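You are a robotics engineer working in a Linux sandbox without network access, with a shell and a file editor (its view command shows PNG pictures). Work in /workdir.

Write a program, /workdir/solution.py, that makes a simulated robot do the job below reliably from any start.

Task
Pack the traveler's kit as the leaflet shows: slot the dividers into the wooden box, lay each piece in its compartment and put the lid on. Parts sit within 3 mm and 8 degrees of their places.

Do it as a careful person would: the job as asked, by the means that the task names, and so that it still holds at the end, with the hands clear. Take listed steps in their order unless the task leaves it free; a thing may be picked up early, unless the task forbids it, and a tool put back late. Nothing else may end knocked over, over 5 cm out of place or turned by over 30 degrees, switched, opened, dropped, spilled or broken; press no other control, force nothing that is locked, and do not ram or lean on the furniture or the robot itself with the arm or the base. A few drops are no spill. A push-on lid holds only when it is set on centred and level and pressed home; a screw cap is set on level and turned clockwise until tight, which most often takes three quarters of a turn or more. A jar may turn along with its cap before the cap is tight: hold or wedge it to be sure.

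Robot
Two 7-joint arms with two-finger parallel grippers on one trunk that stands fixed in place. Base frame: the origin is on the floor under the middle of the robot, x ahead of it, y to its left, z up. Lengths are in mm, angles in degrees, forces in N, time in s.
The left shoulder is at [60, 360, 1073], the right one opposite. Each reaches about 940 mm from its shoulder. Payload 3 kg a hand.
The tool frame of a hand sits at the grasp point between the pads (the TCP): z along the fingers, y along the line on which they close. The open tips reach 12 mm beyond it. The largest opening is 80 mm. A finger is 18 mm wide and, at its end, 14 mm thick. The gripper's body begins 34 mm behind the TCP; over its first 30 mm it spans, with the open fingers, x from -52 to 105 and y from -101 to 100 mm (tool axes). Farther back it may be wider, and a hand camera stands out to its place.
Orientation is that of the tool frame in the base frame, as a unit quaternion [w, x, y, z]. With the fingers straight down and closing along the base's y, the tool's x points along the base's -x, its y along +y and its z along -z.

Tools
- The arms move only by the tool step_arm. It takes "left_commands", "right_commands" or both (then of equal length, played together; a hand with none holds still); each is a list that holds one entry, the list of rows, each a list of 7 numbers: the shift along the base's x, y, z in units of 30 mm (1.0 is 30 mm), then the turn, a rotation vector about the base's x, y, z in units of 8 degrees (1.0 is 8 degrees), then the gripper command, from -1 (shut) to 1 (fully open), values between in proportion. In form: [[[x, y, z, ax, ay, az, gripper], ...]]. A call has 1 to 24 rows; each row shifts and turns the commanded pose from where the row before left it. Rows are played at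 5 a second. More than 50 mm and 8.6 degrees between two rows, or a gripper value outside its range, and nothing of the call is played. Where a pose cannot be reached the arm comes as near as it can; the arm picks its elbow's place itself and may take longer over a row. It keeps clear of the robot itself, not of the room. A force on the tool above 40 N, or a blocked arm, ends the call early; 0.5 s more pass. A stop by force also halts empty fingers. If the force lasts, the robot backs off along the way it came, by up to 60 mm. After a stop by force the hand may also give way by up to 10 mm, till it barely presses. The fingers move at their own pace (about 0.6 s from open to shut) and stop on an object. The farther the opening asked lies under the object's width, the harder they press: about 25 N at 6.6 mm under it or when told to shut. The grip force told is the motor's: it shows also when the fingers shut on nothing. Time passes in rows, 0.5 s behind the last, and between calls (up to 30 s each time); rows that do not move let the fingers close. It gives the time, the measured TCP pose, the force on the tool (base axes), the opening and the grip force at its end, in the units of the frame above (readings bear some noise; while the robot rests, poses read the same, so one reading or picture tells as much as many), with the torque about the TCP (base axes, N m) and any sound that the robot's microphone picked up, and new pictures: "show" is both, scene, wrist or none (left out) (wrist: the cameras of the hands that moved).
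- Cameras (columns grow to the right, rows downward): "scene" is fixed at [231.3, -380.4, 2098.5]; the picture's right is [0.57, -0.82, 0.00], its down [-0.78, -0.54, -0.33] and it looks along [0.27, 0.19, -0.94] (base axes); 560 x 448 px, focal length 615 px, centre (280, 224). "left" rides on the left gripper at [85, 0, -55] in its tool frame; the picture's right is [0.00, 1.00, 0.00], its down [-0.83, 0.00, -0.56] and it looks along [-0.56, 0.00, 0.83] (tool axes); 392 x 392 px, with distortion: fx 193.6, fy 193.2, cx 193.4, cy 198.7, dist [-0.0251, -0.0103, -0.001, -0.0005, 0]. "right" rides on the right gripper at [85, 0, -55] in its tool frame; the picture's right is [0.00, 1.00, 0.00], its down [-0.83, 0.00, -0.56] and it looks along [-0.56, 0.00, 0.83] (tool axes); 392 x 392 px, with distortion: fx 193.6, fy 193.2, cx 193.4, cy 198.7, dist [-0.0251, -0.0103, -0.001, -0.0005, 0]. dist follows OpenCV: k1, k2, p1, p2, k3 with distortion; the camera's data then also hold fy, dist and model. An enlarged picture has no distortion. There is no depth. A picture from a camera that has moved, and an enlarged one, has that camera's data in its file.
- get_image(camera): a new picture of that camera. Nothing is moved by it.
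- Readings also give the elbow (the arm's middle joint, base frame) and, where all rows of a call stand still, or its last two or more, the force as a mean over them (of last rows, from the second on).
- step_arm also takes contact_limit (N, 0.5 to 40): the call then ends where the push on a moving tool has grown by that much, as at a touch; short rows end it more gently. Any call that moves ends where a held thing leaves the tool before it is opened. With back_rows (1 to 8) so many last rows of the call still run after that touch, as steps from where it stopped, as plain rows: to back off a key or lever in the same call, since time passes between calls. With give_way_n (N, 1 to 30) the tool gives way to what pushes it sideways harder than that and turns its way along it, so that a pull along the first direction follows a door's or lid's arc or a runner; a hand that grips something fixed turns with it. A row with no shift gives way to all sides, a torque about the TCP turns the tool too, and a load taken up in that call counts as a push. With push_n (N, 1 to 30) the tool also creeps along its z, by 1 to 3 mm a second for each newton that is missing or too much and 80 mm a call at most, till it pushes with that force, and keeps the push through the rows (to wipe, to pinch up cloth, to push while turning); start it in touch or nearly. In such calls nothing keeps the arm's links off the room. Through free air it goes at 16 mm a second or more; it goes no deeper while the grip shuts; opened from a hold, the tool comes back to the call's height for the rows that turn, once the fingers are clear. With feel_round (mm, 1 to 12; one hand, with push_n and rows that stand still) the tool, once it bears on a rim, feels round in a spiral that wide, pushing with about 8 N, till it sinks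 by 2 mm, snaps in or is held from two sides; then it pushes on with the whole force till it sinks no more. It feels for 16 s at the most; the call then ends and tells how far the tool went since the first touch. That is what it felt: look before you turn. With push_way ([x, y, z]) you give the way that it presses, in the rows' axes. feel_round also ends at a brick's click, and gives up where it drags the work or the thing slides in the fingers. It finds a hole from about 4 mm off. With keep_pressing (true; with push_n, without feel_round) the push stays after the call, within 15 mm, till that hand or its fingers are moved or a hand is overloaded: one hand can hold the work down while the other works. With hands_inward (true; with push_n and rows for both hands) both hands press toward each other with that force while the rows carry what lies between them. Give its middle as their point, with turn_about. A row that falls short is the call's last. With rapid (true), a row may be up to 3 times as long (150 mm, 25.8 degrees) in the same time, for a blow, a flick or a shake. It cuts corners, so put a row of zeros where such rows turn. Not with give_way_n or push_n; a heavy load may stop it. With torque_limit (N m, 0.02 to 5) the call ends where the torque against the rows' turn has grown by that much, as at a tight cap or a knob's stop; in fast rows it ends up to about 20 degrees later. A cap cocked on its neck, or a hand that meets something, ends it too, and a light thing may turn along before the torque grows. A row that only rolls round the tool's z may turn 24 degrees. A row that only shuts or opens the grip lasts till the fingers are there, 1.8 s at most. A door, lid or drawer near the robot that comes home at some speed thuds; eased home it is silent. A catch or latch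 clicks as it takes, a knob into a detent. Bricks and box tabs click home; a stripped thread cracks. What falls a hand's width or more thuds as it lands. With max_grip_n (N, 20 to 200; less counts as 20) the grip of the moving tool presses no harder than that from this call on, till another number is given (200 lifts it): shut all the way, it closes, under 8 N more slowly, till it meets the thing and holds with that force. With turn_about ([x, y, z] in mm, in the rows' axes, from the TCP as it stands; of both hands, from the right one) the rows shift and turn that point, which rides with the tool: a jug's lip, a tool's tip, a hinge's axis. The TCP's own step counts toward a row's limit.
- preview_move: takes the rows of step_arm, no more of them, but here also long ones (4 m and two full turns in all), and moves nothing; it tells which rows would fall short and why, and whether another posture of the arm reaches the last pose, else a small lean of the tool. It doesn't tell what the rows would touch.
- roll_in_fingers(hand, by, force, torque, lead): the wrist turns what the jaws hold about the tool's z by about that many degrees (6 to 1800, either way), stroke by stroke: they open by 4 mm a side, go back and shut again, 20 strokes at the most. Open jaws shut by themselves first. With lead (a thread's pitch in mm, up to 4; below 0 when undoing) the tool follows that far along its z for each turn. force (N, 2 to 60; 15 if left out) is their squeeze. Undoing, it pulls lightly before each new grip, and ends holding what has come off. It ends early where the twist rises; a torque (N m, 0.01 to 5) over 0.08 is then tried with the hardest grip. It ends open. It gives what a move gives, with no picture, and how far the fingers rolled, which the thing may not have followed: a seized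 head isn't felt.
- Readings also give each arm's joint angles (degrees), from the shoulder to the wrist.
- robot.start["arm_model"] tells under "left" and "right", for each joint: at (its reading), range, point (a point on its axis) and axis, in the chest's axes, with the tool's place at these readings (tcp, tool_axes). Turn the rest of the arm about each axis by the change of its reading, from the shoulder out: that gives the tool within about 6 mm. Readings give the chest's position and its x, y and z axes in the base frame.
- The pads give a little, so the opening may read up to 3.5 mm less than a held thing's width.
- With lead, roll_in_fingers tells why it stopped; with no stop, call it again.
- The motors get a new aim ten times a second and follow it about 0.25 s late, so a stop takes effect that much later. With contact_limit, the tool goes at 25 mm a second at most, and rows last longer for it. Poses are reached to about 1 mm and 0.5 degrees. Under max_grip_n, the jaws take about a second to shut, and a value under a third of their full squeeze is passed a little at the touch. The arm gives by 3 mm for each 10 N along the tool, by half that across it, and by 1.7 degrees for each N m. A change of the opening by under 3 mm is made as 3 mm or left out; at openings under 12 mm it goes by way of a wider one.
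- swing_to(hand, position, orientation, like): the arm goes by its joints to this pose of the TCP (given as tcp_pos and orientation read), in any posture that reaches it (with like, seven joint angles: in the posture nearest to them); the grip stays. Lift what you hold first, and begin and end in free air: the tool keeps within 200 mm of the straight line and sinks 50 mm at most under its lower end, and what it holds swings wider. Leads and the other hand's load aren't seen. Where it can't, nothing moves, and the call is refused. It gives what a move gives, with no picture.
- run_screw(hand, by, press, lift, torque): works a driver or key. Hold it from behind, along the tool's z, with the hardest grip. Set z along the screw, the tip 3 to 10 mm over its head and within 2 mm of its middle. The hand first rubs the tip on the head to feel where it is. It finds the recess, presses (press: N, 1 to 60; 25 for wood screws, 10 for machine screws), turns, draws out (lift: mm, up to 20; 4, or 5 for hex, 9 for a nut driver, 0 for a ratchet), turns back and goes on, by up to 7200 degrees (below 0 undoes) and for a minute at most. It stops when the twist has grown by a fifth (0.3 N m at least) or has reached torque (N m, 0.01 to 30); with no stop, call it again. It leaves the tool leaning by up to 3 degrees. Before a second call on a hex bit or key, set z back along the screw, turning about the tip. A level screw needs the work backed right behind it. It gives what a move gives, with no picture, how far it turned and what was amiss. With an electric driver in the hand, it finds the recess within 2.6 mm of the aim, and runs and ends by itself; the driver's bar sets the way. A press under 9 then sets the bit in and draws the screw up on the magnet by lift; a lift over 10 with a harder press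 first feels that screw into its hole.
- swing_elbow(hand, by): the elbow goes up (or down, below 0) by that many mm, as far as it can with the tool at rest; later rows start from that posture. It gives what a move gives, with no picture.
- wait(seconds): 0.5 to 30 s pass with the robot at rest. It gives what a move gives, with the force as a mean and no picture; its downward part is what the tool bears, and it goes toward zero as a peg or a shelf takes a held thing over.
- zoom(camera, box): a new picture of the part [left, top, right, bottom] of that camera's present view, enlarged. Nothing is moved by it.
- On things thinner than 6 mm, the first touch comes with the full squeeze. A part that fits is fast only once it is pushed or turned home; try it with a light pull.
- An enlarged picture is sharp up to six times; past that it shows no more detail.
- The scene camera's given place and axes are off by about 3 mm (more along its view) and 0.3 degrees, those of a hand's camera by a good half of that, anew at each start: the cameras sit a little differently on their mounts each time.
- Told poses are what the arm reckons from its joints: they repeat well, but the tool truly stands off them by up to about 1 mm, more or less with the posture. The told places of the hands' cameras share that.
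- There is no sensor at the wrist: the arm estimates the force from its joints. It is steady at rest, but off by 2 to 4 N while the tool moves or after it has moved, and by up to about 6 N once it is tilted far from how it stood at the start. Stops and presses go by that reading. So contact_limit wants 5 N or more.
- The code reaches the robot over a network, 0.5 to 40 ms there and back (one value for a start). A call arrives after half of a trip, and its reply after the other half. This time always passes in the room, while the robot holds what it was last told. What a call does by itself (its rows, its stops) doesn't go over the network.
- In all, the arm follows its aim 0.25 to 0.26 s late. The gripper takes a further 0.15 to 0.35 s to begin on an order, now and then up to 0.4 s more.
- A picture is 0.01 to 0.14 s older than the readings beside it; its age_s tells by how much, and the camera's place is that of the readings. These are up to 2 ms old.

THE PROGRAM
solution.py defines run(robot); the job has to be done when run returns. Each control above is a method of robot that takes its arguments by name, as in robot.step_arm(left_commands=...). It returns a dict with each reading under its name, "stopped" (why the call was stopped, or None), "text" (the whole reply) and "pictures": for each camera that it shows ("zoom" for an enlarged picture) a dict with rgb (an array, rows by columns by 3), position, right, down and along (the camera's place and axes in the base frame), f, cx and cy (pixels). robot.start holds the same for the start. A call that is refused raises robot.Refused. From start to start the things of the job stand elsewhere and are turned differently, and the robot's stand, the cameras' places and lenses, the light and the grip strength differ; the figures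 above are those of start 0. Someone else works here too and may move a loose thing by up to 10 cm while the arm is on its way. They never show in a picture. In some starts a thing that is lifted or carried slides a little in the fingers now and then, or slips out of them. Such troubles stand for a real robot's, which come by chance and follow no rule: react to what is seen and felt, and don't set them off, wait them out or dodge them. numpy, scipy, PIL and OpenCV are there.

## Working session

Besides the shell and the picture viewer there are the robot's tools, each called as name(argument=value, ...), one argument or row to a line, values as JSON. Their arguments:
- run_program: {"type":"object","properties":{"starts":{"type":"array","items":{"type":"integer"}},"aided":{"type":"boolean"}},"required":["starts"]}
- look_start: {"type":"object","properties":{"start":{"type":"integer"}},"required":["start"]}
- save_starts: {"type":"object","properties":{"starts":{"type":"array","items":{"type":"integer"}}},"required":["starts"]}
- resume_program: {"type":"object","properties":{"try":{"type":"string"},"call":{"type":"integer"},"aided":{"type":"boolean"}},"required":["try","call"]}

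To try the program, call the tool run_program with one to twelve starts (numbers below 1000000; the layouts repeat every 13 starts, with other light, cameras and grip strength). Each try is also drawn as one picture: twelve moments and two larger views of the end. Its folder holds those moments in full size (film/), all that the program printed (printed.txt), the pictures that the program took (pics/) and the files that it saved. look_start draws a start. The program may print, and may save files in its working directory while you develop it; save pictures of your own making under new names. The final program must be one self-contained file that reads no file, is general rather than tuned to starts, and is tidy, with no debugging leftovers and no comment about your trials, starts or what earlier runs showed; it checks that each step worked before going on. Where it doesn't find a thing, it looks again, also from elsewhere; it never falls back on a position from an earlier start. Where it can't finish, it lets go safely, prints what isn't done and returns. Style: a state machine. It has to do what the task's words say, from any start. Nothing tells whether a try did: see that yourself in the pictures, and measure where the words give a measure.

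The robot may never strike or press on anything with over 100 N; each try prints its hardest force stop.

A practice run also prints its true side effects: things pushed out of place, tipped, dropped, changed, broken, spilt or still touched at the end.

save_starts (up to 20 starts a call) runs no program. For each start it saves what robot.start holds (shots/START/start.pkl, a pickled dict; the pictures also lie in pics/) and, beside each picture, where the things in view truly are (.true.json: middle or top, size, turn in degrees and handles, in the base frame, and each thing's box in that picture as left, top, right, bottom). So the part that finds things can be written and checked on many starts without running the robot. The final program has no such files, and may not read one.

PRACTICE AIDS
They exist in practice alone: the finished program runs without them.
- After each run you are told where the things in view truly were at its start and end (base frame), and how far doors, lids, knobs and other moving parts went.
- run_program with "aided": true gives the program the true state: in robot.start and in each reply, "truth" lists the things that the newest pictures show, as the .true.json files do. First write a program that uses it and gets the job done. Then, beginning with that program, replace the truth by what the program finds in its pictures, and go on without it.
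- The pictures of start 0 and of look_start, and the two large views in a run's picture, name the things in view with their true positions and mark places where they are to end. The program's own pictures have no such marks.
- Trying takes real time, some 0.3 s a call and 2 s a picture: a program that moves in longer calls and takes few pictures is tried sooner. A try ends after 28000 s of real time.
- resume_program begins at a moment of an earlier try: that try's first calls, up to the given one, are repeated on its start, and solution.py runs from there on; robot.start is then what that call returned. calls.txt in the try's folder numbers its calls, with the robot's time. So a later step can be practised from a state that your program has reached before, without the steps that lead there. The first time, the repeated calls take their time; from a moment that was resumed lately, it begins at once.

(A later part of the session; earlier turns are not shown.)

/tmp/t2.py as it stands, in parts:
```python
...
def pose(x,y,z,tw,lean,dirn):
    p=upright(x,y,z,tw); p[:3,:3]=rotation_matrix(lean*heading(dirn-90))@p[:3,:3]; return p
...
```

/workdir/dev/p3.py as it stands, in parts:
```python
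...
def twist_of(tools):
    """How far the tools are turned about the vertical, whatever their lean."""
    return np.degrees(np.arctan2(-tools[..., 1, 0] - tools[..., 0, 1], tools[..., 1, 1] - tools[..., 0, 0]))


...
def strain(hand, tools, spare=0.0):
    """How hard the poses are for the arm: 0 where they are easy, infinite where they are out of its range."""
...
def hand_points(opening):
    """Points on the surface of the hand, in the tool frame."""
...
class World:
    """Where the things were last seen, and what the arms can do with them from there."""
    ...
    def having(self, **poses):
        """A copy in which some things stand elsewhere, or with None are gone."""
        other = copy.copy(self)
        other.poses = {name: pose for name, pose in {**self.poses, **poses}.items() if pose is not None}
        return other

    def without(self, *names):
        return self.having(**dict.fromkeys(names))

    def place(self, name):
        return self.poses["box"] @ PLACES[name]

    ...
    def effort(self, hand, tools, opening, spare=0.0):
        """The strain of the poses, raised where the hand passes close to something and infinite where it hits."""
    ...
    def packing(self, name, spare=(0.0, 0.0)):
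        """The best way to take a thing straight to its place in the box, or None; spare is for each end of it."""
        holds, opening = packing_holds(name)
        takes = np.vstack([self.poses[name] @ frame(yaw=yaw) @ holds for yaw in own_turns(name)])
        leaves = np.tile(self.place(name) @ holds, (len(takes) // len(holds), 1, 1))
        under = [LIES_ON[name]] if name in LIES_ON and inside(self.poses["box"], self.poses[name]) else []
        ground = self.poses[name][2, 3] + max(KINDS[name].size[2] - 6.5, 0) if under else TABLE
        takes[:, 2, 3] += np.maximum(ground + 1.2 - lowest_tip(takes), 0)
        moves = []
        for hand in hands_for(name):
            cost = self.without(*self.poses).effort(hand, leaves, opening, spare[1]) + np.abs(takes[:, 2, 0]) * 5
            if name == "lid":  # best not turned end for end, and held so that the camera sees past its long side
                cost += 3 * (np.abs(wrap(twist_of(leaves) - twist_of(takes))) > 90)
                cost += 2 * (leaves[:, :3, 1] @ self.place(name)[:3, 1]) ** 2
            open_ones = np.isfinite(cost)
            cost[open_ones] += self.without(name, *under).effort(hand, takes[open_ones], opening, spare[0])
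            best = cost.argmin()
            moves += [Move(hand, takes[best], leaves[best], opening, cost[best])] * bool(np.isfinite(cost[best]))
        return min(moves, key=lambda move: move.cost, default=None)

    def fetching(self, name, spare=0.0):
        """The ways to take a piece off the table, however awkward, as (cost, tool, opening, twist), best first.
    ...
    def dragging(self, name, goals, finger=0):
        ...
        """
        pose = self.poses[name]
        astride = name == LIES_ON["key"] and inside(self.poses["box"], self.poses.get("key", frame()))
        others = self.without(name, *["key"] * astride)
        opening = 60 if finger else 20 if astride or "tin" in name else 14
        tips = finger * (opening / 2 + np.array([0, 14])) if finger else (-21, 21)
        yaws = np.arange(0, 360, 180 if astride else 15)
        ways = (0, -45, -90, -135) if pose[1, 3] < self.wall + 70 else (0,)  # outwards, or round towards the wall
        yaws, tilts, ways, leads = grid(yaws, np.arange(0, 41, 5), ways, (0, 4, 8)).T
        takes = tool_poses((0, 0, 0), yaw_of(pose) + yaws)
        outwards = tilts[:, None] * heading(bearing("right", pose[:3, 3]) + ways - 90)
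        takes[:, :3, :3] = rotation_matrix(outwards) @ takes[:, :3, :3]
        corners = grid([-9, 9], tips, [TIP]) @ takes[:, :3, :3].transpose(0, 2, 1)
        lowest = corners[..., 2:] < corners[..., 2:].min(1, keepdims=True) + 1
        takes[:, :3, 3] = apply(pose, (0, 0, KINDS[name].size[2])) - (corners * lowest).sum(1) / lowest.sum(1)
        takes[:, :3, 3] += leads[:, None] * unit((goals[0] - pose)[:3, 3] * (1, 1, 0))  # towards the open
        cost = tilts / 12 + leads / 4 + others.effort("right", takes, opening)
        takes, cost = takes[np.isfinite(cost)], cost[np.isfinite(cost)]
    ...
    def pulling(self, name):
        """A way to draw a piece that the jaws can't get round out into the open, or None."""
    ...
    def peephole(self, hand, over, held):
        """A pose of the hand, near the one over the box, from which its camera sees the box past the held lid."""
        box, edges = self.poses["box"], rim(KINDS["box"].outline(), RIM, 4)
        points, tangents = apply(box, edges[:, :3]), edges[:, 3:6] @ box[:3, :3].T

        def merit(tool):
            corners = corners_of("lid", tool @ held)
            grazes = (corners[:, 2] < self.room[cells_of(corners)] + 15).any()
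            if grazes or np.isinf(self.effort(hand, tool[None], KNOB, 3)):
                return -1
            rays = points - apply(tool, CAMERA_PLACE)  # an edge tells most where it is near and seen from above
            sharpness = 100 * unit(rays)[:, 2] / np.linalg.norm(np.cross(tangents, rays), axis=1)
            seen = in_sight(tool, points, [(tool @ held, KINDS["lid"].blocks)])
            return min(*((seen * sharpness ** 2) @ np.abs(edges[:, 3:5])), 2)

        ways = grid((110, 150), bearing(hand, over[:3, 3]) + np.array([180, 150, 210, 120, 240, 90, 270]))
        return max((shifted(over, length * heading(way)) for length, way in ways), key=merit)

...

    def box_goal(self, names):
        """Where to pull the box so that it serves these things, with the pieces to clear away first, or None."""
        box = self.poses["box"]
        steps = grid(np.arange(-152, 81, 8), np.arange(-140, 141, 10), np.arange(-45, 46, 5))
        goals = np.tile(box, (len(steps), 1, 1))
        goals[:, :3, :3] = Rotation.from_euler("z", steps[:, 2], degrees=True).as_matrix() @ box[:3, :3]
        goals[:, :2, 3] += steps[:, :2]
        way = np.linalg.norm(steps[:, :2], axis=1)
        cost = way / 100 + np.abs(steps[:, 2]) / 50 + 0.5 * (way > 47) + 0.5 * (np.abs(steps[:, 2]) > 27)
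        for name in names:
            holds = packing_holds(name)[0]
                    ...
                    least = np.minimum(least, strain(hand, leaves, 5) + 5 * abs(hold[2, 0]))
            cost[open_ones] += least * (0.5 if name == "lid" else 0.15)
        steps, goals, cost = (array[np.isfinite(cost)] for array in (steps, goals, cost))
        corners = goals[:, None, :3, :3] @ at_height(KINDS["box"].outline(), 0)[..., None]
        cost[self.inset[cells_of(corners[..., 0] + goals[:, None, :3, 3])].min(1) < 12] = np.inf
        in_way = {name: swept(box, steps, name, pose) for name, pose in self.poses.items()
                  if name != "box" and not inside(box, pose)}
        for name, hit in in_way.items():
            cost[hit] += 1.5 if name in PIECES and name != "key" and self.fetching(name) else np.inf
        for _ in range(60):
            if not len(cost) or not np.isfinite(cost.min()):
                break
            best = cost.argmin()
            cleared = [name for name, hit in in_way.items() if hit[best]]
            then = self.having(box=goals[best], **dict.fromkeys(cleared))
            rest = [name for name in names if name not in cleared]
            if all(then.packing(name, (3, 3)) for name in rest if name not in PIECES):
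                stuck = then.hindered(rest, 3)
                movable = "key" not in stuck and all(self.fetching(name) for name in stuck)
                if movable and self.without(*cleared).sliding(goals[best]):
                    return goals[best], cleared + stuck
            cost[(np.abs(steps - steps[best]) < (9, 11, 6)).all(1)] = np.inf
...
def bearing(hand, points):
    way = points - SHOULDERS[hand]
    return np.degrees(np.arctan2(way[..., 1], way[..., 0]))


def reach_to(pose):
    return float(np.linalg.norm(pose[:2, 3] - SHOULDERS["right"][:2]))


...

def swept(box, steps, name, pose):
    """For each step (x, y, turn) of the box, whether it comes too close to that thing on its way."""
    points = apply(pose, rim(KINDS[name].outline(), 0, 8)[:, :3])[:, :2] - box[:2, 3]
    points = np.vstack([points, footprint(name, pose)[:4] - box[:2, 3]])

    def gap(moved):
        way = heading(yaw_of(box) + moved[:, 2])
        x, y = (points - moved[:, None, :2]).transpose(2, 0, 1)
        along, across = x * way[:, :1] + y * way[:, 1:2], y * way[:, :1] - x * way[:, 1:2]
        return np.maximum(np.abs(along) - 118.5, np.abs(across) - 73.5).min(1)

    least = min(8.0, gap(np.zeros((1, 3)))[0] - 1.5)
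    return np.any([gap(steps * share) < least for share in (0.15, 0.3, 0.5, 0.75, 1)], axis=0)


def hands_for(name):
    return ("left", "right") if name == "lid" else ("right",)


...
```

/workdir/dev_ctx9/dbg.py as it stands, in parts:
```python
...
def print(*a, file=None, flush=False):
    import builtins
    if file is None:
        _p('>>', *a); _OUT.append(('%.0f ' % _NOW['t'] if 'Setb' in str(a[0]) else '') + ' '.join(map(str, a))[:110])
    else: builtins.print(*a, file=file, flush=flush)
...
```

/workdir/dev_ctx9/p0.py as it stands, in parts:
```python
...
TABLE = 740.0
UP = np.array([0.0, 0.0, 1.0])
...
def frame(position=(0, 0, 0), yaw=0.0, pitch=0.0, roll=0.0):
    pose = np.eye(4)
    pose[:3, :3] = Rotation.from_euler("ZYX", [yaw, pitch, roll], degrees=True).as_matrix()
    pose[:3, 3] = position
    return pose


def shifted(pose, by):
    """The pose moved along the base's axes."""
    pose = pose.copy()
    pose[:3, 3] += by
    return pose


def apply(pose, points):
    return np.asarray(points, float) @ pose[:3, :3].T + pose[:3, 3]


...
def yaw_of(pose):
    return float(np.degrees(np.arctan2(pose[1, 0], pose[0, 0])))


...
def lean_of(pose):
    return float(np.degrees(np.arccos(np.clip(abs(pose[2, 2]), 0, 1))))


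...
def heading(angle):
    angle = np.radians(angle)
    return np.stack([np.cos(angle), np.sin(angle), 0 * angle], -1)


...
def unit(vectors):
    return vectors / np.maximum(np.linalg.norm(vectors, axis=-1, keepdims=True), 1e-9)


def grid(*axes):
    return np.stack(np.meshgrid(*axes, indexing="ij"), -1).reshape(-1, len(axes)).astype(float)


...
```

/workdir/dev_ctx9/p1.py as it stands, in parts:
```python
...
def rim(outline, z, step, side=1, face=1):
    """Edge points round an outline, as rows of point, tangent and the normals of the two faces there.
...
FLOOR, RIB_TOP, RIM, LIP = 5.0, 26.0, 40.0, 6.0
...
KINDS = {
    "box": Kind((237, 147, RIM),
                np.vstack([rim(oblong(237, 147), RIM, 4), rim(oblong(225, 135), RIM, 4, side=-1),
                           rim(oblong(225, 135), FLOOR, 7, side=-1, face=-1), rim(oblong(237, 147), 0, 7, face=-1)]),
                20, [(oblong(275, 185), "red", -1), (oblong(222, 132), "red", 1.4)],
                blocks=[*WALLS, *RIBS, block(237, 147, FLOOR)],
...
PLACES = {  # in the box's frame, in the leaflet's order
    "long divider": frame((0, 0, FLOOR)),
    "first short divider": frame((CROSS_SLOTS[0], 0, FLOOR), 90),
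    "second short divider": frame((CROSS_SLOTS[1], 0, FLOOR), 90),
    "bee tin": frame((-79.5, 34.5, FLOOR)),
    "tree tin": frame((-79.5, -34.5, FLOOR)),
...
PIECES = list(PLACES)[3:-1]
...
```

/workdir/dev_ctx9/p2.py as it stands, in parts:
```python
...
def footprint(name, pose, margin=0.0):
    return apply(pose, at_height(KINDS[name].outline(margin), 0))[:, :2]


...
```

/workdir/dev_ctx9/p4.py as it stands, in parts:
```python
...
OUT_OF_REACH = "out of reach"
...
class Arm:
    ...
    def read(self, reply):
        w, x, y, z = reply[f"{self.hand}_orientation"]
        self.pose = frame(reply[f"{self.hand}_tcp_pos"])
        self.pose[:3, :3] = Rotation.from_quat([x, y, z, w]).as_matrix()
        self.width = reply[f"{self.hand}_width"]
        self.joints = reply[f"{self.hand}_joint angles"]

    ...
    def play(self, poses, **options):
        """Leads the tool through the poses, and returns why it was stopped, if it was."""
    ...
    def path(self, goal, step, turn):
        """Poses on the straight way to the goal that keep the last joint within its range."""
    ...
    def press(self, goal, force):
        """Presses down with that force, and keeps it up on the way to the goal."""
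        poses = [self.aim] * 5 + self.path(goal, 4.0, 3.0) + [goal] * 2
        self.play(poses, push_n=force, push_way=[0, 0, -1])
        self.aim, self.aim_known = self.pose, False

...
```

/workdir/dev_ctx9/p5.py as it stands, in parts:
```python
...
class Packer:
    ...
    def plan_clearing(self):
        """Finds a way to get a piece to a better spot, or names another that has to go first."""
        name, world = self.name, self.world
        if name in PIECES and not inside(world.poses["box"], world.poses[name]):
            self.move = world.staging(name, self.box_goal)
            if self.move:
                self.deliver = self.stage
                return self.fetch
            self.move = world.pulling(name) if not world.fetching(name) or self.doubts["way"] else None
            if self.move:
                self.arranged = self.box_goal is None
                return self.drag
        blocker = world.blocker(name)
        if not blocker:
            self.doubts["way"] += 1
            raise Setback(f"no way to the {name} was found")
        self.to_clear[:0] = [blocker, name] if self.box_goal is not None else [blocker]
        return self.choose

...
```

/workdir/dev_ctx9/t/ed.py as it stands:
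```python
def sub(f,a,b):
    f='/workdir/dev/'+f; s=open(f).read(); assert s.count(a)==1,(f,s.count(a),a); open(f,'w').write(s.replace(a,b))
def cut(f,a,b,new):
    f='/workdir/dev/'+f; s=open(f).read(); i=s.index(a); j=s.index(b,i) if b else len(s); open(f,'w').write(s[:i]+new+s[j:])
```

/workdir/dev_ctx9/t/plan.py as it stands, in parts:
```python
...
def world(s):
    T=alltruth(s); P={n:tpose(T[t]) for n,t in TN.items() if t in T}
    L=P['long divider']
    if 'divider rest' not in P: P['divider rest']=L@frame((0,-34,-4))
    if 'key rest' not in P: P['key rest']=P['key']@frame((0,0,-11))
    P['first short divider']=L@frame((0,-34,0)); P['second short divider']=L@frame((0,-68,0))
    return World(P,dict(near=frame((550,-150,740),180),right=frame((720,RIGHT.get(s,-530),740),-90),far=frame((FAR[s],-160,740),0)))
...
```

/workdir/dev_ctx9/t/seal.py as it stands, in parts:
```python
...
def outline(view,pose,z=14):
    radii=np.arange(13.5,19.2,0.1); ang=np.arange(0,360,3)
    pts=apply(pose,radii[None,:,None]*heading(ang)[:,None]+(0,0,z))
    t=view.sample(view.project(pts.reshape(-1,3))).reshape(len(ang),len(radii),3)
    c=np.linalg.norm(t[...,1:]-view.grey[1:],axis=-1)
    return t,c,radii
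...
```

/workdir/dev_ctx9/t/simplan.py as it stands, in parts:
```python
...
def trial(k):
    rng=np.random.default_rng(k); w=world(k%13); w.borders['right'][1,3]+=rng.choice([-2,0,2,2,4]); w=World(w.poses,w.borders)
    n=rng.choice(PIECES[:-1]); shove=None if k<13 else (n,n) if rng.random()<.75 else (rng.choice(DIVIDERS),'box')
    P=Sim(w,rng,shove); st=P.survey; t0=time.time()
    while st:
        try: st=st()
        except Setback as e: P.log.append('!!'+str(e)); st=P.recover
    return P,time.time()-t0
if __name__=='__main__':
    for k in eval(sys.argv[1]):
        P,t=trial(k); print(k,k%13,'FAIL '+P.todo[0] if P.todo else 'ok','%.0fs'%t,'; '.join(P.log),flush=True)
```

```bash
cd /workdir && python3 - <<'E'
exec(open('/workdir/dev/t/ed.py').read())
sub('p3.py','''            cost[hit] += 1.5 if name in PIECES and name != "key" and self.fetching(name) else np.inf
''','''            cost[hit] += 1.5 if name in PIECES and name != "key" and self.fetching(name) else np.inf
        for name in [name for name in names if name in PIECES and reach_to(self.poses[name]) > 830]:
            for _, take, opening, _ in self.without(*set(self.poses) - {name}).fetching(name)[:1]:
                hand = apply(take, hand_points(opening)[::7])  # it leans far, so it needs room before the piece
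                cost[gap(box, steps, hand[hand[:, 2] < TABLE + RIM + 3]) < 7] += 3
''')
cut('p3.py','def swept(box','def hands_for','''def gap(box, steps, points):
    """For each step (x, y, turn) of the box, how far it then is from the nearest of the points."""
    way = heading(yaw_of(box) + steps[:, 2])
    x, y = (points[:, :2] - box[:2, 3] - steps[:, None, :2]).transpose(2, 0, 1)
    along, across = x * way[:, :1] + y * way[:, 1:2], y * way[:, :1] - x * way[:, 1:2]
    return np.maximum(np.abs(along) - 118.5, np.abs(across) - 73.5).min(1)


def swept(box, steps, name, pose):
    """For each step of the box, whether it comes too close to that thing on its way."""
    points = np.vstack([apply(pose, rim(KINDS[name].outline(), 0, 8)[:, :3])[:, :2], footprint(name, pose)[:4]])
    least = min(8.0, gap(box, np.zeros((1, 3)), points)[0] - 1.5)
    return np.any([gap(box, steps * share, points) < least for share in (0.15, 0.3, 0.5, 0.75, 1)], axis=0)


''')
sub('p3.py','''        yaws, tilts, ways, leads = grid(yaws, np.arange(0, 41, 5), ways, (0, 4, 8)).T
''','''        leads = (0,) if finger and "tape" in name else (0, 4, 8)  # one finger on a ring's wall would tip it up
        yaws, tilts, ways, leads = grid(yaws, np.arange(0, 41, 5), ways, leads).T
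''')
sub('p4.py','''        self.play(poses, push_n=force, push_way=[0, 0, -1])
''','''        if self.play(poses, push_n=force, push_way=[0, 0, -1]) == OUT_OF_REACH:  # which cuts such a call short
            self.aim = shifted(self.aim, -UP)
            self.play(self.path(laid_at(self.aim[2, 3], goal), 4.0, 3.0), contact_limit=20)
''')
E
cat dev/t/ed.py; grep -n "def swept" -B12 -A8 dev/p3.py | head -40
```

```text
def sub(f,a,b):
    f='/workdir/dev/'+f; s=open(f).read(); assert s.count(a)==1,(f,s.count(a),a); open(f,'w').write(s.replace(a,b))
def cut(f,a,b,new):
    f='/workdir/dev/'+f; s=open(f).read(); i=s.index(a); j=s.index(b,i) if b else len(s); open(f,'w').write(s[:i]+new+s[j:])
447-    return [frame(start[:3, 3] + share * (end[:3, 3] - start[:3, 3]), yaw_of(start) + share * turn)
448-            for share in np.linspace(0, 1, count)]
449-
450-
451-def gap(box, steps, points):
452-    """For each step (x, y, turn) of the box, how far it then is from the nearest of the points."""
453-    way = heading(yaw_of(box) + steps[:, 2])
454-    x, y = (points[:, :2] - box[:2, 3] - steps[:, None, :2]).transpose(2, 0, 1)
455-    along, across = x * way[:, :1] + y * way[:, 1:2], y * way[:, :1] - x * way[:, 1:2]
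456-    return np.maximum(np.abs(along) - 118.5, np.abs(across) - 73.5).min(1)
457-
458-
459:def swept(box, steps, name, pose):
460-    """For each step of the box, whether it comes too close to that thing on its way."""
461-    points = np.vstack([apply(pose, rim(KINDS[name].outline(), 0, 8)[:, :3])[:, :2], footprint(name, pose)[:4]])
462-    least = min(8.0, gap(box, np.zeros((1, 3)), points)[0] - 1.5)
463-    return np.any([gap(box, steps * share, points) < least for share in (0.15, 0.3, 0.5, 0.75, 1)], axis=0)
464-
465-
466-def hands_for(name):
467-    return ("left", "right") if name == "lid" else ("right",)
```

```bash
cd /workdir && python3 - <<'E'
exec(open('/workdir/dev/t/ed.py').read())
sub('p4.py','''            self.aim = shifted(self.aim, -UP)
            self.play(self.path(laid_at(self.aim[2, 3], goal), 4.0, 3.0), contact_limit=20)
''','''            self.play(self.path(shifted(goal, (self.pose[2, 3] - 1 - goal[2, 3]) * UP), 4.0, 3.0), contact_limit=20)
''')
E
(OMP_NUM_THREADS=1 timeout 560 python3 dev/t/simplan.py '[1,3,6,7,8,9,12,14,16,19,20,21,22,25]' > /tmp/sp1.txt 2>&1 & OMP_NUM_THREADS=1 timeout 560 python3 dev/t/simplan.py '[27,29,32,33,34,35,38,40,42,45,46,47,48,51]' > /tmp/sp2.txt 2>&1; wait); sed 's/; LID.*//' /tmp/sp1.txt /tmp/sp2.txt | cut -c1-220
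```

```text
1 1 ok 7s slide; stage bee  t18; PULL teal t35; stage teal t27; stage stam t0
3 3 ok 5s slide; stage bee  t27; stage teal t36
6 6 ok 6s slide; stage bee  t15; stage red  t33
7 7 ok 5s slide; stage bee  t0; stage teal t12; PULL red  t30
8 8 ok 5s slide; stage bee  t0; stage stam t0; stage mani t33; stage red  t6
9 9 ok 4s slide; stage bee  t36; PULL mani t25; stage mani t0
12 12 ok 5s slide; stage bee  t18; stage red  t33
14 1 ok 18s slide; stage bee  t18; !!no way to the teal tape was found; slide; PULL teal t35; stage teal t27; SHOVE manil->[ 869. -361.]; stage mani t12
16 3 ok 5s slide; stage bee  t24; stage teal t33; SHOVE stamp->[ 722. -410.]; stage mani t6
19 6 ok 11s slide; SHOVE box->[ 800. -124.]; slide; stage bee  t15; stage red  t36
20 7 ok 6s slide; stage bee  t0; SHOVE tree ->[ 637. -288.]; stage teal t9; PULL red  t30
21 8 ok 6s slide; stage bee  t0; stage stam t0; SHOVE manil->[ 876. -362.]; stage mani t15; stage red  t6
22 9 ok 4s slide; stage bee  t36; SHOVE teal ->[ 663. -423.]; PULL mani t25; stage mani t0
25 12 ok 6s stage stam t0; slide; stage bee  t18; SHOVE tree ->[ 701. -276.]; stage red  t36
27 1 ok 7s slide; stage bee  t18; PULL teal t35; stage teal t24; stage stam t0; SHOVE pink ->[ 678. -433.]
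29 3 ok 5s slide; SHOVE bee t->[ 881. -157.]; stage bee  t18; stage teal t39; stage mani t9
32 6 ok 6s slide; stage bee  t15; stage bee  t0; stage bee  t0; SHOVE tree ->[ 708. -449.]; stage red  t36
33 7 ok 6s slide; stage bee  t0; stage teal t12; SHOVE stamp->[ 615. -221.]; PULL red  t30
34 8 ok 8s slide; SHOVE box->[ 831. -174.]; slide; stage bee  t0; stage stam t0; stage mani t33
35 9 ok 4s slide; stage bee  t36; SHOVE teal ->[ 661. -286.]; PULL mani t25; stage mani t0
38 12 ok 5s slide; stage bee  t18; SHOVE stamp->[ 620. -215.]; stage red  t30
40 1 ok 8s slide; stage bee  t18; stage teal t36; stage stam t0; SHOVE manil->[ 828. -332.]
42 3 ok 5s slide; stage bee  t21; stage teal t33; SHOVE manil->[ 848. -357.]
45 6 ok 10s slide; stage bee  t15; SHOVE pink ->[ 616. -275.]; slide; PULL red  t40; stage red  t27
46 7 ok 6s slide; stage teal t9; PULL red  t30; SHOVE red t->[ 822. -430.]
47 8 ok 10s slide; SHOVE box->[ 805. -168.]; slide; stage bee  t0; stage stam t0; stage mani t33; stage red  t6
48 9 ok 4s slide; stage bee  t36; SHOVE teal ->[ 616. -336.]; PULL mani t25; stage mani t0
51 12 ok 6s slide; stage bee  t18; SHOVE red t->[ 857. -116.]; stage red  t15
```

```bash
cd /workdir && cat > /tmp/t3.py <<'E'
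exec(open('/workdir/dev/t/plan.py').read().split("\nif __name__")[0])
src=open('/workdir/dev/p3.py').read()
for k,name in ((1,'teal tape'),(7,'red tape')):
    w=world(k); names=list(PLACES)
    g=w.box_goal(names); print(k,'box',w.poses['box'][:2,3],round(yaw_of(w.poses['box'])),'goal',g[0][:2,3].round(),round(yaw_of(g[0])),g[1],'piece',w.poses[name][:2,3])
    ways=w.without(*set(w.poses)-{name}).fetching(name); print([(round(c,1),round(lean_of(t)),round(float(twist_of(t)))) for c,t,o,_ in ways[:6]])
    take,opening=ways[0][1:3]; hand=apply(take,hand_points(opening)[::7]); low=hand[hand[:,2]<783]; print(low.min(0).round(),low.max(0).round(), gap(g[0],np.zeros((1,3)),low))
    then=w.having(box=g[0]); print(len(then.fetching(name)),[(o,len(then.without(o).fetching(name))) for o in then.poses if o!=name and then.without(o).fetching(name)])
E
python3 /tmp/t3.py
```

```text
1 box [ 795. -131.] -92 goal [ 715. -111.] -57 ['stamp box'] piece [ 913. -122.]
[(np.float64(5.5), 39, -178), (np.float64(5.6), 39, -168), (np.float64(5.7), 42, -178), (np.float64(5.8), 36, -178), (np.float64(5.9), 39, -178), (np.float64(5.9), 39, -178)]
[ 837. -225.  745.] [926. -23. 783.] [14.01683301]
12 [('box', 44), ('lid', 12), ('divider rest', 12), ('key rest', 12), ('long divider', 12), ('bee tin', 12), ('tree tin', 12), ('stamp box', 12), ('pink tickets', 12), ('manila tags', 12), ('red tape', 12), ('key', 12), ('first short divider', 12), ('second short divider', 12)]
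7 box [ 782. -127.] -89 goal [ 774. -127.] -74 [] piece [ 933. -458.]
[(np.float64(5.8), 42, 156), (np.float64(6.1), 42, 156)]
[ 845. -533.  746.] [ 951. -343.  783.] [130.47492782]
2 [('box', 2), ('lid', 2), ('divider rest', 2), ('key rest', 2), ('long divider', 2), ('bee tin', 2), ('tree tin', 2), ('teal tape', 2), ('stamp box', 2), ('pink tickets', 2), ('manila tags', 2), ('key', 2), ('first short divider', 2), ('second short divider', 2)]
```

```bash
cd /workdir && cat > /tmp/t4.py <<'E'
exec(open('/workdir/dev/t/simplan.py').read().split("\nif __name__")[0])
_bg=World.box_goal
def bg(s,names):
    g=_bg(s,names); 
    if g:
        then=s.having(box=g[0]); n=NAME
        ways=s.without(*set(s.poses)-{n}).fetching(n)
        print('  goal',g[0][:2,3].round(),round(yaw_of(g[0])),g[1],'lone ways',len(ways),'then',len(then.fetching(n)), s.poses[n][:2,3].round(1))
    return g
World.box_goal=bg
_pl=World.pulling
_sg=World.staging
def sg(s,n,later=None):
    m=_sg(s,n,later)
    if n==NAME: print('  staging',bool(m),len(s.fetching(n)),s.poses[n][:2,3].round(1),s.poses['box'][:2,3].round(1))
    return m
World.staging=sg
for k,NAME in ((1,'teal tape'),(14,'teal tape'),(27,'teal tape'),(7,'red tape'),(20,'red tape')):
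    print(k); P,t=trial(k); print(P.log[:6])
E
python3 /tmp/t4.py
```

```text
1
  goal [ 747. -142.] -62 [] lone ways 51 then 0 [ 911.9 -122.4]
  staging False 0 [ 912.9 -120.7] [ 746.6 -142. ]
  staging True 5 [883.2 -85.8] [ 746.6 -142. ]
['slide', 'stage bee  t18', 'PULL teal t35', 'stage teal t27', 'stage stam t0', 'LID l a-32 t22 peep 150/-180 [4.3 4. ]']
14
  goal [ 753. -140.] -62 [] lone ways 48 then 0 [ 912.7 -122.2]
  staging False 0 [ 913.2 -122.4] [ 754.9 -141.2]
  goal [ 755. -161.] -62 [] lone ways 36 then 0 [ 914.4 -122.2]
  staging False 0 [ 912.1 -121.8] [ 754.7 -160.4]
  staging True 5 [883.6 -87.3] [ 754.7 -160.4]
['slide', 'stage bee  t18', '!!no way to the teal tape was found', 'slide', 'PULL teal t35', 'stage teal t27']
27
  goal [ 738. -142.] -57 [] lone ways 41 then 0 [ 913.8 -122.5]
  staging False 0 [ 913.6 -122.1] [ 738.6 -139.9]
  staging True 6 [879.5 -92.8] [ 738.6 -139.9]
['slide', 'stage bee  t18', 'PULL teal t35', 'stage teal t24', 'stage stam t0', 'SHOVE pink ->[ 678. -433.]']
7
  goal [ 774. -127.] -74 [] lone ways 0 then 0 [ 933.3 -458.9]
  staging False 0 [ 933.2 -458.2] [ 774.3 -128.4]
['slide', 'stage bee  t0', 'stage teal t12', 'PULL red  t30', 'LID l a-62 t22 peep 110/-180 [3.4 4.4]']
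20
  goal [ 766. -128.] -74 [] lone ways 0 then 0 [ 934.1 -458.4]
  staging False 0 [ 933.3 -457.5] [ 764.4 -130.2]
['slide', 'stage bee  t0', 'SHOVE tree ->[ 637. -288.]', 'stage teal t9', 'PULL red  t30', 'LID l a-71 t22 peep 110/-180 [2.7 4.9]']
```

```bash
cd /workdir && cat > /tmp/t5.py <<'E'
exec(open('/workdir/dev/t/plan.py').read().split("\nif __name__")[0])
w=world(1); name='teal tape'; w.poses[name]=frame((911.9,-122.4,740),0)
g=frame((747,-142,740),-62)
ways=w.without(*set(w.poses)-{name}).fetching(name)
for c,take,opening,_ in ways[:12]:
    hand=apply(take,hand_points(opening)[::7]); low=hand[hand[:,2]<783]
    full=apply(take,hand_points(opening)); lowf=full[full[:,2]<783]
    t=w.having(box=g).without(name)
    print(round(c,2),take[:3,3].round(),round(lean_of(take)),round(float(twist_of(take))),gap(g,np.zeros((1,3)),low).round(),gap(g,np.zeros((1,3)),lowf).round(),t.effort('right',take[None],opening))
E
python3 /tmp/t5.py
```

```text
5.43 [ 909. -123.  757.] 39 -170 [5.] [-9.] [inf]
5.54 [ 909. -122.  757.] 39 180 [6.] [-6.] [inf]
5.57 [ 909. -123.  757.] 36 -170 [6.] [-4.] [inf]
5.73 [ 909. -122.  757.] 42 180 [-0.] [-11.] [inf]
5.74 [ 904. -124.  757.] 39 -170 [0.] [-14.] [inf]
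5.77 [ 904. -124.  757.] 36 -170 [1.] [-9.] [inf]
5.78 [ 909. -123.  761.] 39 -170 [5.] [-6.] [inf]
5.81 [ 909. -123.  757.] 42 -170 [2.] [-14.] [inf]
5.83 [ 904. -122.  757.] 36 180 [4.] [-6.] [inf]
5.91 [ 904. -122.  757.] 39 180 [3.] [-10.] [inf]
5.91 [ 909. -122.  761.] 39 180 [6.] [-2.] [inf]
5.93 [ 909. -123.  761.] 36 -170 [6.] [-1.] [inf]
```

```bash
cd /workdir && sed -i 's/hand = apply(take, hand_points(opening)\[::7\])  #/hand = apply(take, hand_points(opening))  #/' dev/p3.py && (OMP_NUM_THREADS=1 timeout 560 python3 dev/t/simplan.py '[1,3,6,7,8,9,12,14,16,19,20,21,22,25,53,66]' > /tmp/sp1.txt 2>&1 & OMP_NUM_THREADS=1 timeout 560 python3 dev/t/simplan.py '[27,29,32,33,34,35,38,40,42,45,46,47,48,51,79,92]' > /tmp/sp2.txt 2>&1; wait); sed 's/; LID l//; s/peep.*//' /tmp/sp1.txt /tmp/sp2.txt | cut -c1-220 | sort -k2 -n
```

```text
1 1 ok 13s slide; stage bee  t18; !!no way to the teal tape was found; stage stam t0; slide; stage teal t42 a80 t0 
14 1 ok 19s slide; stage bee  t18; !!no way to the teal tape was found; !!no way to the teal tape was found; stage stam t0; slide; stage teal t39; SHOVE manil->[ 751. -316.] a80 t0 
27 1 ok 12s slide; stage bee  t18; PULL teal t35; stage teal t30; stage stam t0; SHOVE pink ->[ 678. -433.] a-21 t16 
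40 1 ok 9s slide; stage bee  t18; PULL teal t40; stage teal t24; stage stam t0; SHOVE manil->[ 756. -308.] a-32 t22 
53 1 ok 15s slide; SHOVE bee t->[ 857. -296.]; stage stam t0; slide; stage bee  t6; stage teal t39 a80 t0 
66 1 ok 14s slide; stage bee  t18; !!no way to the teal tape was found; stage stam t0; slide; stage teal t39; SHOVE red t->[ 590. -167.] a-80 t0 
79 1 ok 15s slide; stage bee  t18; !!no way to the teal tape was found; stage stam t0; slide; stage teal t42; SHOVE red t->[ 620. -198.] a80 t0 
92 1 ok 12s slide; stage bee  t18; !!no way to the teal tape was found; PULL teal t35; stage teal t30; stage stam t0; SHOVE pink ->[ 686. -428.] a-32 t22 
16 3 ok 6s slide; stage bee  t24; stage teal t33; SHOVE stamp->[ 722. -410.]; stage mani t6 a-81 t22 
29 3 ok 6s slide; SHOVE bee t->[ 881. -157.]; stage bee  t18; stage teal t39; stage mani t9 a-81 t22 
3 3 ok 5s slide; stage bee  t27; stage teal t36 a-90 t16 
42 3 ok 5s slide; stage bee  t21; stage teal t33; SHOVE manil->[ 848. -357.] a-81 t22 
19 6 ok 23s slide; SHOVE box->[ 800. -124.]; slide; stage bee  t15; !!no way to the red tape was found; slide; !!no way to the red tape was found; slide; PULL red  t40; stage red  t27 a-81 t22 
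32 6 ok 7s slide; stage bee  t15; stage bee  t0; stage bee  t0; SHOVE tree ->[ 708. -449.]; stage red  t36 a-80 t16 
45 6 ok 14s slide; stage bee  t15; SHOVE pink ->[ 616. -275.]; slide; stage mani t0; PULL red  t35; PULL red  t30; stage red  t21 a-81 t22 
6 6 ok 7s slide; stage bee  t15; PULL red  t40; stage red  t27 a-81 t22 
20 7 ok 6s slide; stage bee  t0; SHOVE tree ->[ 637. -288.]; stage teal t9; PULL red  t30 a-71 t22 
33 7 ok 6s slide; stage bee  t0; stage teal t12; SHOVE stamp->[ 615. -221.]; PULL red  t30 a-71 t22 
46 7 ok 6s slide; stage teal t9; PULL red  t30; SHOVE red t->[ 822. -430.] a-71 t22 
7 7 ok 5s slide; stage bee  t0; stage teal t12; PULL red  t30 a-62 t22 
21 8 ok 6s slide; stage bee  t0; stage stam t0; SHOVE manil->[ 876. -362.]; stage mani t15; stage red  t6 a-81 t22 
34 8 ok 9s slide; SHOVE box->[ 831. -174.]; slide; stage bee  t0; stage stam t0; stage mani t33 a-81 t22 
47 8 ok 9s slide; SHOVE box->[ 805. -168.]; slide; stage bee  t0; stage stam t0; stage mani t33; stage red  t6 a-81 t28 
8 8 ok 5s slide; stage bee  t0; stage stam t0; stage mani t33; stage red  t6 a-81 t28 
22 9 ok 4s slide; stage bee  t36; SHOVE teal ->[ 663. -423.]; PULL mani t25; stage mani t0 a-90 t16 
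35 9 ok 4s slide; stage bee  t36; stage tree t0; SHOVE teal ->[ 648. -407.]; PULL mani t25 a70 t8 
48 9 ok 9s stage stam t0; slide; stage bee  t30; SHOVE teal ->[ 578. -308.]; slide; PULL mani t25; stage mani t0 a-90 t8 
9 9 ok 4s stage stam t0; slide; stage bee  t30; PULL mani t25; stage mani t0; stage key t30 a-90 t22 
12 12 ok 5s slide; stage bee  t18; stage red  t33 a-90 t16 
25 12 ok 6s slide; stage bee  t18; SHOVE tree ->[ 723. -293.]; stage red  t30 a-90 t22 
38 12 ok 5s slide; stage bee  t18; SHOVE stamp->[ 620. -215.]; stage red  t30 a-80 t16 
51 12 ok 5s slide; stage bee  t18; SHOVE red t->[ 857. -116.]; stage red  t15 a-80 t16 
```

```bash
cd /workdir && cat > /tmp/t4.py <<'E'
exec(open('/workdir/dev/t/simplan.py').read().split("\nif __name__")[0])
_bg=World.box_goal
def bg(s,names):
    g=_bg(s,names); 
    if g:
        then=s.having(box=g[0]); out=[]
        for n in names:
            if n in PIECES and reach_to(s.poses[n])>830:
                ways=s.without(*set(s.poses)-{n}).fetching(n)
                gs=[]
                for _,take,opening,_ in ways[:4]:
                    h=apply(take,hand_points(opening)); gs.append(int(gap(g[0],np.zeros((1,3)),h[h[:,2]<783])[0]))
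                out.append((n[:4],len(ways),gs,len(then.fetching(n))))
        print('  goal',g[0][:2,3].round(),round(yaw_of(g[0])),g[1],out)
    return g
World.box_goal=bg
for k in (1,14,6,9,48):
    print(k); P,t=trial(k); print(P.log[:6])
E
python3 /tmp/t4.py
```

```text
1
  goal [ 755. -122.] -52 [] [('bee ', 482, [35, 31, 32, 34], 421), ('teal', 51, [-31, -37, -33, -36], 0)]
  goal [699. -63.] -22 ['stamp box'] [('teal', 35, [9, 8, 9, 14], 26)]
['slide', 'stage bee  t18', '!!no way to the teal tape was found', 'stage stam t0', 'slide', 'stage teal t42']
14
  goal [ 737. -130.] -52 [] [('bee ', 480, [40, 36, 37, 39], 426), ('teal', 48, [-12, -18, -16, -13], 0)]
  goal [700. -72.] -26 ['stamp box'] [('teal', 48, [7, 7, 2, 9], 26)]
['slide', 'stage bee  t18', '!!no way to the teal tape was found', '!!no way to the teal tape was found', 'stage stam t0', 'slide']
6
  goal [ 753. -137.] -89 [] [('red ', 44, [-6, -11, -11, -6], 0)]
['slide', 'stage bee  t15', 'PULL red  t40', 'stage red  t27', 'LID l a-81 t22 peep 110/150 [11.1  3.8]']
9
  goal [ 691. -190.] 88 ['stamp box'] [('bee ', 188, [13, 8, 65, 15], 188), ('mani', 0, [], 0)]
['stage stam t0', 'slide', 'stage bee  t30', 'PULL mani t25', 'stage mani t0', 'stage key t30']
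48
  goal [ 689. -190.] 88 ['stamp box'] [('bee ', 196, [14, 9, 66, 17], 196), ('mani', 0, [], 0)]
  goal [ 687. -161.] 78 [] [('mani', 0, [], 0)]
['stage stam t0', 'slide', 'stage bee  t30', 'SHOVE teal ->[ 578. -308.]', 'slide', 'PULL mani t25']
```

```bash
cd /workdir && python3 - <<'E'
exec(open('/workdir/dev/t/ed.py').read())
cut('p3.py','        for name in [name for name in names if name in PIECES and reach_to','        for _ in range(60):','''        for _, take, opening, _ in self.without("box").fetching(wanted)[:1] if wanted else []:
            hand = apply(take, hand_points(opening))
            cost[gap(box, steps, hand[hand[:, 2] < TABLE + RIM + 3]) < 7] = np.inf
''')
sub('p3.py','''    def box_goal(self, names):
        """Where to pull the box so that it serves these things, with the pieces to clear away first, or None."""
''','''    def box_goal(self, names, wanted=None):
        """Where to pull the box so that it serves these things, with the pieces to clear away first, or None.

        There it also leaves the hand room to fetch the wanted piece.
        """
''')
sub('p5.py','''            self.move = world.pulling(name) if not world.fetching(name) or self.doubts["way"] else None
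''','''            ways = world.fetching(name)
            if not ways and self.box_goal is None and self.doubts["room"] < 2 and world.without("box").fetching(name):
                self.doubts["room"] += 1
                self.box_goal, self.to_clear = world.box_goal(self.todo, name) or (None, [])
                if self.box_goal is not None:
                    return self.choose
            self.move = world.pulling(name) if not ways or self.doubts["way"] else None
''')
s=open('/tmp/t4.py').read().replace('def bg(s,names):','def bg(s,names,*a):').replace('_bg(s,names)','_bg(s,names,*a)').replace('(1,14,6,9,48)','eval(sys.argv[1])').replace('P.log[:6]',"'; '.join(P.log)[:200]")
open('/tmp/t4.py','w').write(s)
E
(OMP_NUM_THREADS=1 python3 /tmp/t4.py '[1,14,27,40,53,66]' > /tmp/sp1.txt 2>&1 & OMP_NUM_THREADS=1 python3 /tmp/t4.py '[79,92,6,19,45,9]' > /tmp/sp2.txt 2>&1; wait); cat /tmp/sp1.txt /tmp/sp2.txt | cut -c1-200
```

```text
1
  goal [ 763. -182.] -62 [] [('bee ', 482, [-15, -27, -11, -16], 288), ('teal', 51, [-3, -5, 0, -8], 3)]
slide; stage bee  t18; stage teal t39; stage key t15; LID l a-35 t34 peep 150/-180 [7.1 3. ]
14
  goal [ 737. -130.] -52 [] [('bee ', 480, [40, 36, 37, 39], 426), ('teal', 48, [-12, -18, -16, -13], 0)]
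  goal [699. -71.] -22 ['stamp box'] [('teal', 44, [10, 8, 5, 10], 32)]
slide; stage bee  t18; stage stam t0; slide; stage teal t39; SHOVE manil->[ 742. -407.]; LID l a80 t0 peep 110/-150 [5.9 5.5]
27
  goal [ 738. -132.] -57 [] [('bee ', 482, [35, 31, 39, 34], 425), ('teal', 41, [-7, -11, -11, -11], 0)]
  goal [699. -70.] -41 ['stamp box'] [('teal', 42, [10, -3, 0, 7], 22)]
slide; stage bee  t18; stage stam t0; slide; stage teal t39; SHOVE pink ->[ 615. -342.]; LID l a-80 t0 peep 110/-90 [0.3 0.3]
40
  goal [ 740. -130.] -52 [] [('bee ', 481, [38, 33, 35, 37], 423), ('teal', 45, [-13, -18, -17, -13], 0)]
  goal [700. -69.] -28 ['stamp box'] [('teal', 43, [7, 7, 3, 7], 23)]
slide; stage bee  t18; stage stam t0; slide; stage teal t39; SHOVE manil->[ 724. -408.]; LID l a80 t0 peep 110/90 [0.3 0.3]
53
  goal [ 754. -152.] -52 [] [('bee ', 482, [13, 9, 10, 12], 391), ('teal', 51, [-12, -18, -17, -13], 0)]
  goal [699. -73.] -23 ['stamp box'] [('teal', 45, [9, 10, 4, 9], 29)]
slide; SHOVE bee t->[ 857. -296.]; stage bee  t6; stage stam t0; slide; stage teal t39; LID l a80 t0 peep 110/-150 [1.6 5.6]
66
  goal [ 754. -151.] -52 [] [('bee ', 482, [13, 12, 9, 12], 395), ('teal', 51, [-13, -19, -18, -14], 0)]
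  goal [699. -71.] -42 ['stamp box'] [('teal', 40, [7, -6, -5, -2], 16)]
slide; stage bee  t18; stage stam t0; slide; stage teal t39; SHOVE red t->[ 591. -197.]; LID l a-80 t0 peep 110/-90 [0.3 0.3]
79
  goal [ 747. -151.] -62 [] [('bee ', 481, [9, 7, 13, 8], 387), ('teal', 35, [-4, -2, -7, -3], 1)]
  goal [702. -63.] -31 ['stamp box'] [('teal', 46, [8, 7, 3, 8], 23)]
slide; stage bee  t18; stage stam t0; slide; stage teal t39; SHOVE red t->[ 628. -164.]; LID l a80 t0 peep 110/90 [0.3 0.4]
92
  goal [ 738. -130.] -52 [] [('bee ', 481, [39, 35, 36, 38], 432), ('teal', 47, [-12, -18, -17, -12], 0)]
  goal [697. -70.] -47 ['stamp box'] [('teal', 37, [7, -6, -3, -6], 16)]
slide; stage bee  t18; stage stam t0; slide; stage teal t39; SHOVE pink ->[ 690. -354.]; LID l a-80 t0 peep 110/150 [6.6 6.3]
6
  goal [ 745. -117.] -79 [] [('red ', 44, [-1, -6, -6, 0], 3)]
slide; stage bee  t15; stage red  t33; LID l a-80 t16 peep 110/150 [13.7  3. ]
19
  goal [ 747. -116.] -79 [] [('red ', 37, [-8, -7, -2, 0], 1)]
  goal [ 777. -125.] -70 [] [('red ', 41, [-33, -39, -38, -33], 0)]
  goal [ 752. -133.] -81 [] [('red ', 45, [-3, -9, -8, -4], 2)]
  goal [ 753. -135.] -91 [] [('red ', 45, [-6, -12, -11, -6], 0)]
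slide; SHOVE box->[ 800. -124.]; slide; stage bee  t15; !!no way to the red tape was found; slide; !!no way to the red tape was found; slide; PULL red  t40; stage red  t27; LID l a-81 t22 peep 110/150
45
  goal [ 748. -116.] -79 [] [('red ', 46, [-4, -9, -9, -3], 1)]
  goal [ 751. -116.] -88 [] [('red ', 47, [-4, -10, -5, -9], 0)]
slide; stage bee  t15; SHOVE pink ->[ 616. -275.]; slide; PULL red  t40; stage red  t27; LID l a-80 t16 peep 110/150 [6.8 4.7]
9
  goal [ 747. -120.] 93 [] [('bee ', 188, [-37, -37, 3, -20], 96), ('mani', 0, [], 0)]
slide; stage bee  t36; PULL mani t25; stage mani t0; LID l a-80 t16 peep 110/150 [8.1 4.3]
```

```bash
cd /workdir && python3 - <<'E'
exec(open('/workdir/dev/t/ed.py').read())
sub('p3.py','''                cost += 2 * (leaves[:, :3, 1] @ self.place(name)[:3, 1]) ** 2
''','''                cost += 2 * (leaves[:, :3, 1] @ self.place(name)[:3, 1]) ** 2
                cost += 3 * (leaves[:, :3, 0] @ heading(bearing(hand, self.place(name)[:3, 3])) < 0.3)
''')
E
(OMP_NUM_THREADS=1 timeout 560 python3 dev/t/simplan.py 'range(0,39,2)' > /tmp/sp1.txt 2>&1 & OMP_NUM_THREADS=1 timeout 560 python3 dev/t/simplan.py '[*range(1,39,2),40,53,66,79,92]' > /tmp/sp2.txt 2>&1; wait); cat /tmp/sp1.txt /tmp/sp2.txt | sort -k2 -n | sed 's/s .*; LID/ LID/' | awk '{printf "%s | ", $0} NR%2==0{print ""}'
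```

```text
0 0 ok 4 LID l a-80 t16 peep 110/150 [7.7 4.2] | 13 0 ok 7 LID l a-71 t22 peep 110/-180 [2.1 5.1] | 
26 0 ok 4 LID l a-80 t16 peep 110/150 [5.9 4.6] | 1 1 ok 13 LID l a-35 t34 peep 150/-180 [7.1 3. ] | 
14 1 ok 15 LID l a30 t0 peep 110/-120 [0.8 0.3] | 27 1 ok 17 LID l a-20 t8 peep 110/120 [0.7 0.9] | 
40 1 ok 15 LID l a20 t0 peep 110/-120 [0.6 0.5] | 53 1 ok 15 LID l a20 t0 peep 110/-120 [0.7 0.5] | 
66 1 ok 15 LID l a-80 t0 peep 110/-180 [15.   3.6] | 79 1 ok 16 LID l a20 t0 peep 110/-120 [0.6 0.6] | 
92 1 ok 16 LID l a-80 t0 peep 110/-180 [5.3 5. ] | 15 2 ok 7 LID l a-90 t22 peep 110/150 [10.   4.4] | 
2 2 ok 4 LID l a-90 t22 peep 110/150 [10.1  3.9] | 28 2 ok 8 LID l a-81 t22 peep 110/150 [12.  3.] | 
16 3 ok 5 LID l a-81 t22 peep 110/150 [10.5  3.7] | 29 3 ok 5 LID l a-81 t22 peep 110/150 [12.  3.] | 
3 3 ok 5 LID l a-90 t16 peep 150/120 [8.2 1. ] | 17 4 ok 2 LID r a82 t34 peep 110/120 [6.3 4.7] | 
30 4 ok 2 LID r a82 t34 peep 110/90 [9.  1.1] | 4 4 ok 1 LID r a82 t34 peep 110/120 [6.3 4.7] | 
18 5 ok 1 LID l a-81 t22 peep 110/150 [8.6 4.1] | 31 5 ok 2 LID l a-81 t22 peep 110/150 [8.9 4.1] | 
5 5 ok 1 LID l a-81 t22 peep 110/150 [9.  4.1] | 19 6 ok 25 LID l a-81 t22 peep 110/150 [10.2  4.2] | 
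32 6 ok 6 LID l a-80 t16 peep 110/150 [13.6  3. ] | 6 6 ok 6 LID l a-80 t16 peep 110/150 [13.7  3. ] | 
20 7 ok 5 LID l a-71 t22 peep 110/-180 [2.7 4.9] | 33 7 ok 6 LID l a-71 t22 peep 110/-180 [2.4 4.9] | 
7 7 ok 5 LID l a-62 t22 peep 110/-180 [3.4 4.4] | 21 8 ok 5 LID l a-81 t22 peep 110/150 [10.5  3.7] | 
34 8 ok 8 LID l a-81 t22 peep 110/150 [9.2 4.1] | 8 8 ok 5 LID l a-81 t28 peep 110/150 [10.9  2.7] | 
22 9 ok 3 LID l a-80 t16 peep 110/150 [9.4 4.3] | 35 9 ok 3 LID l a-90 t22 peep 110/150 [10.9  2.7] | 
9 9 ok 3 LID l a-80 t16 peep 110/150 [8.1 4.3] | 10 10 ok 5 LID l a-90 t16 peep 110/150 [10.8  4.9] | 
23 10 ok 5 LID l a-90 t16 peep 110/150 [10.6  5.4] | 36 10 ok 5 LID l a-80 t16 peep 110/150 [6.8 4.7] | 
11 11 ok 4 LID l a-81 t22 peep 110/150 [9.3 4.1] | 24 11 ok 4 LID l a-90 t28 peep 110/150 [9.3 3.5] | 
37 11 ok 4 LID l a-81 t22 peep 110/150 [8.9 4.1] | 12 12 ok 4 LID l a-90 t16 peep 110/150 [11.2  4.6] | 
25 12 ok 5 LID l a-90 t22 peep 110/150 [10.6  3.1] | 38 12 ok 4 LID l a-80 t16 peep 110/150 [9.  4.3] | 
```

```bash
cd /workdir && python3 - <<'E'
exec(open('/workdir/dev/t/ed.py').read())
sub('p3.py','''                cost += 3 * (leaves[:, :3, 0] @ heading(bearing(hand, self.place(name)[:3, 3])) < 0.3)
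''','''                peeping = leaves.copy()
                peeping[:, :3, 3] += 35 * UP - 110 * unit(leaves[:, :3, 0] * (1, 1, 0))
                cost += 4 * np.isinf(strain(hand, peeping, 3))
''')
sub('p3.py','''        ways = grid((110, 150), bearing(hand, over[:3, 3]) + np.array([180, 150, 210, 120, 240, 90, 270]))
''','''        ways = grid((110, 150), yaw_of(over) + np.array([180, 160, 200, 135, 225, 110, 250]))
''')
E
(OMP_NUM_THREADS=1 timeout 560 python3 dev/t/simplan.py 'range(0,39,2)' > /tmp/sp1.txt 2>&1 & OMP_NUM_THREADS=1 timeout 560 python3 dev/t/simplan.py '[*range(1,39,2),40,53,66,79,92]' > /tmp/sp2.txt 2>&1; wait); cat /tmp/sp1.txt /tmp/sp2.txt | sort -k2 -n | sed 's/s .*; LID/ LID/' | awk '{printf "%s | ", $0} NR%2==0{print ""}'
```

```text
0 0 ok 4 LID l a-80 t16 peep 110/137 [14.  2.] | 13 0 ok 7 LID l a-71 t22 peep 110/164 [7.4 3.5] | 
26 0 ok 4 LID l a-80 t16 peep 110/135 [14.  2.] | 1 1 ok 13 LID l a-35 t34 peep 110/-174 [9.5 2.3] | 
14 1 ok 16 LID l a-90 t0 peep 110/-77 [0. 0.] | 27 1 ok 16 LID l a80 t0 peep 150/-107 [29.2  0.7] | 
40 1 ok 15 LID l a-90 t0 peep 110/-83 [0. 0.] | 53 1 ok 15 LID l a-90 t0 peep 110/-79 [0. 0.] | 
66 1 ok 14 LID l a-90 t0 peep 110/82 [0. 0.] | 79 1 ok 15 LID l a80 t0 peep 150/-98 [29.2  0.7] | 
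92 1 ok 14 LID l a-90 t0 peep 110/77 [0. 0.] | 15 2 ok 8 LID l a-90 t22 peep 110/145 [10.5  3.6] | 
2 2 ok 4 LID l a-90 t22 peep 110/146 [10.5  3.6] | 28 2 ok 8 LID l a-81 t22 peep 110/166 [3.  5.3] | 
16 3 ok 5 LID l a-81 t22 peep 110/161 [3.  5.3] | 29 3 ok 5 LID l a-81 t22 peep 110/167 [3.  5.3] | 
3 3 ok 5 LID l a-90 t16 peep 110/136 [11.3  4.1] | 17 4 ok 2 LID r a81 t28 peep 110/-137 [7.6 4.5] | 
30 4 ok 2 LID r a81 t28 peep 110/-138 [7.6 4.5] | 4 4 ok 1 LID r a82 t34 peep 110/108 [7.2 3.4] | 
18 5 ok 2 LID l a-81 t22 peep 110/158 [3.  5.3] | 31 5 ok 1 LID l a-81 t22 peep 110/158 [3.  5.3] | 
5 5 ok 1 LID l a-81 t22 peep 110/159 [3.  5.3] | 19 6 ok 24 LID l a-81 t22 peep 110/160 [3.  5.3] | 
32 6 ok 6 LID l a-80 t16 peep 110/145 [14.  2.] | 6 6 ok 6 LID l a-80 t16 peep 110/146 [14.  2.] | 
20 7 ok 5 LID l a-71 t22 peep 110/166 [7.4 3.5] | 33 7 ok 5 LID l a-71 t22 peep 110/166 [7.4 3.5] | 
7 7 ok 5 LID l a-62 t22 peep 110/180 [3.4 4.4] | 21 8 ok 5 LID l a-81 t22 peep 110/161 [3.  5.3] | 
34 8 ok 8 LID l a-81 t22 peep 110/159 [3.  5.3] | 8 8 ok 5 LID l a-81 t28 peep 110/165 [7.6 4.5] | 
22 9 ok 3 LID l a-80 t16 peep 110/139 [14.  2.] | 35 9 ok 3 LID l a-90 t22 peep 110/153 [10.5  3.6] | 
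9 9 ok 3 LID l a-80 t16 peep 110/138 [14.  2.] | 10 10 ok 5 LID l a-90 t16 peep 110/145 [11.3  4.1] | 
23 10 ok 5 LID l a-90 t16 peep 110/144 [11.3  4.1] | 36 10 ok 5 LID l a-80 t16 peep 110/136 [14.  2.] | 
11 11 ok 4 LID l a-81 t22 peep 110/159 [3.  5.3] | 24 11 ok 4 LID l a-90 t28 peep 110/170 [7.5 5.5] | 
37 11 ok 4 LID l a-81 t22 peep 110/158 [3.  5.3] | 12 12 ok 5 LID l a-90 t16 peep 110/149 [11.3  4.1] | 
25 12 ok 4 LID l a-90 t22 peep 110/151 [10.5  3.6] | 38 12 ok 4 LID l a-80 t16 peep 110/139 [14.  2.] | 
```

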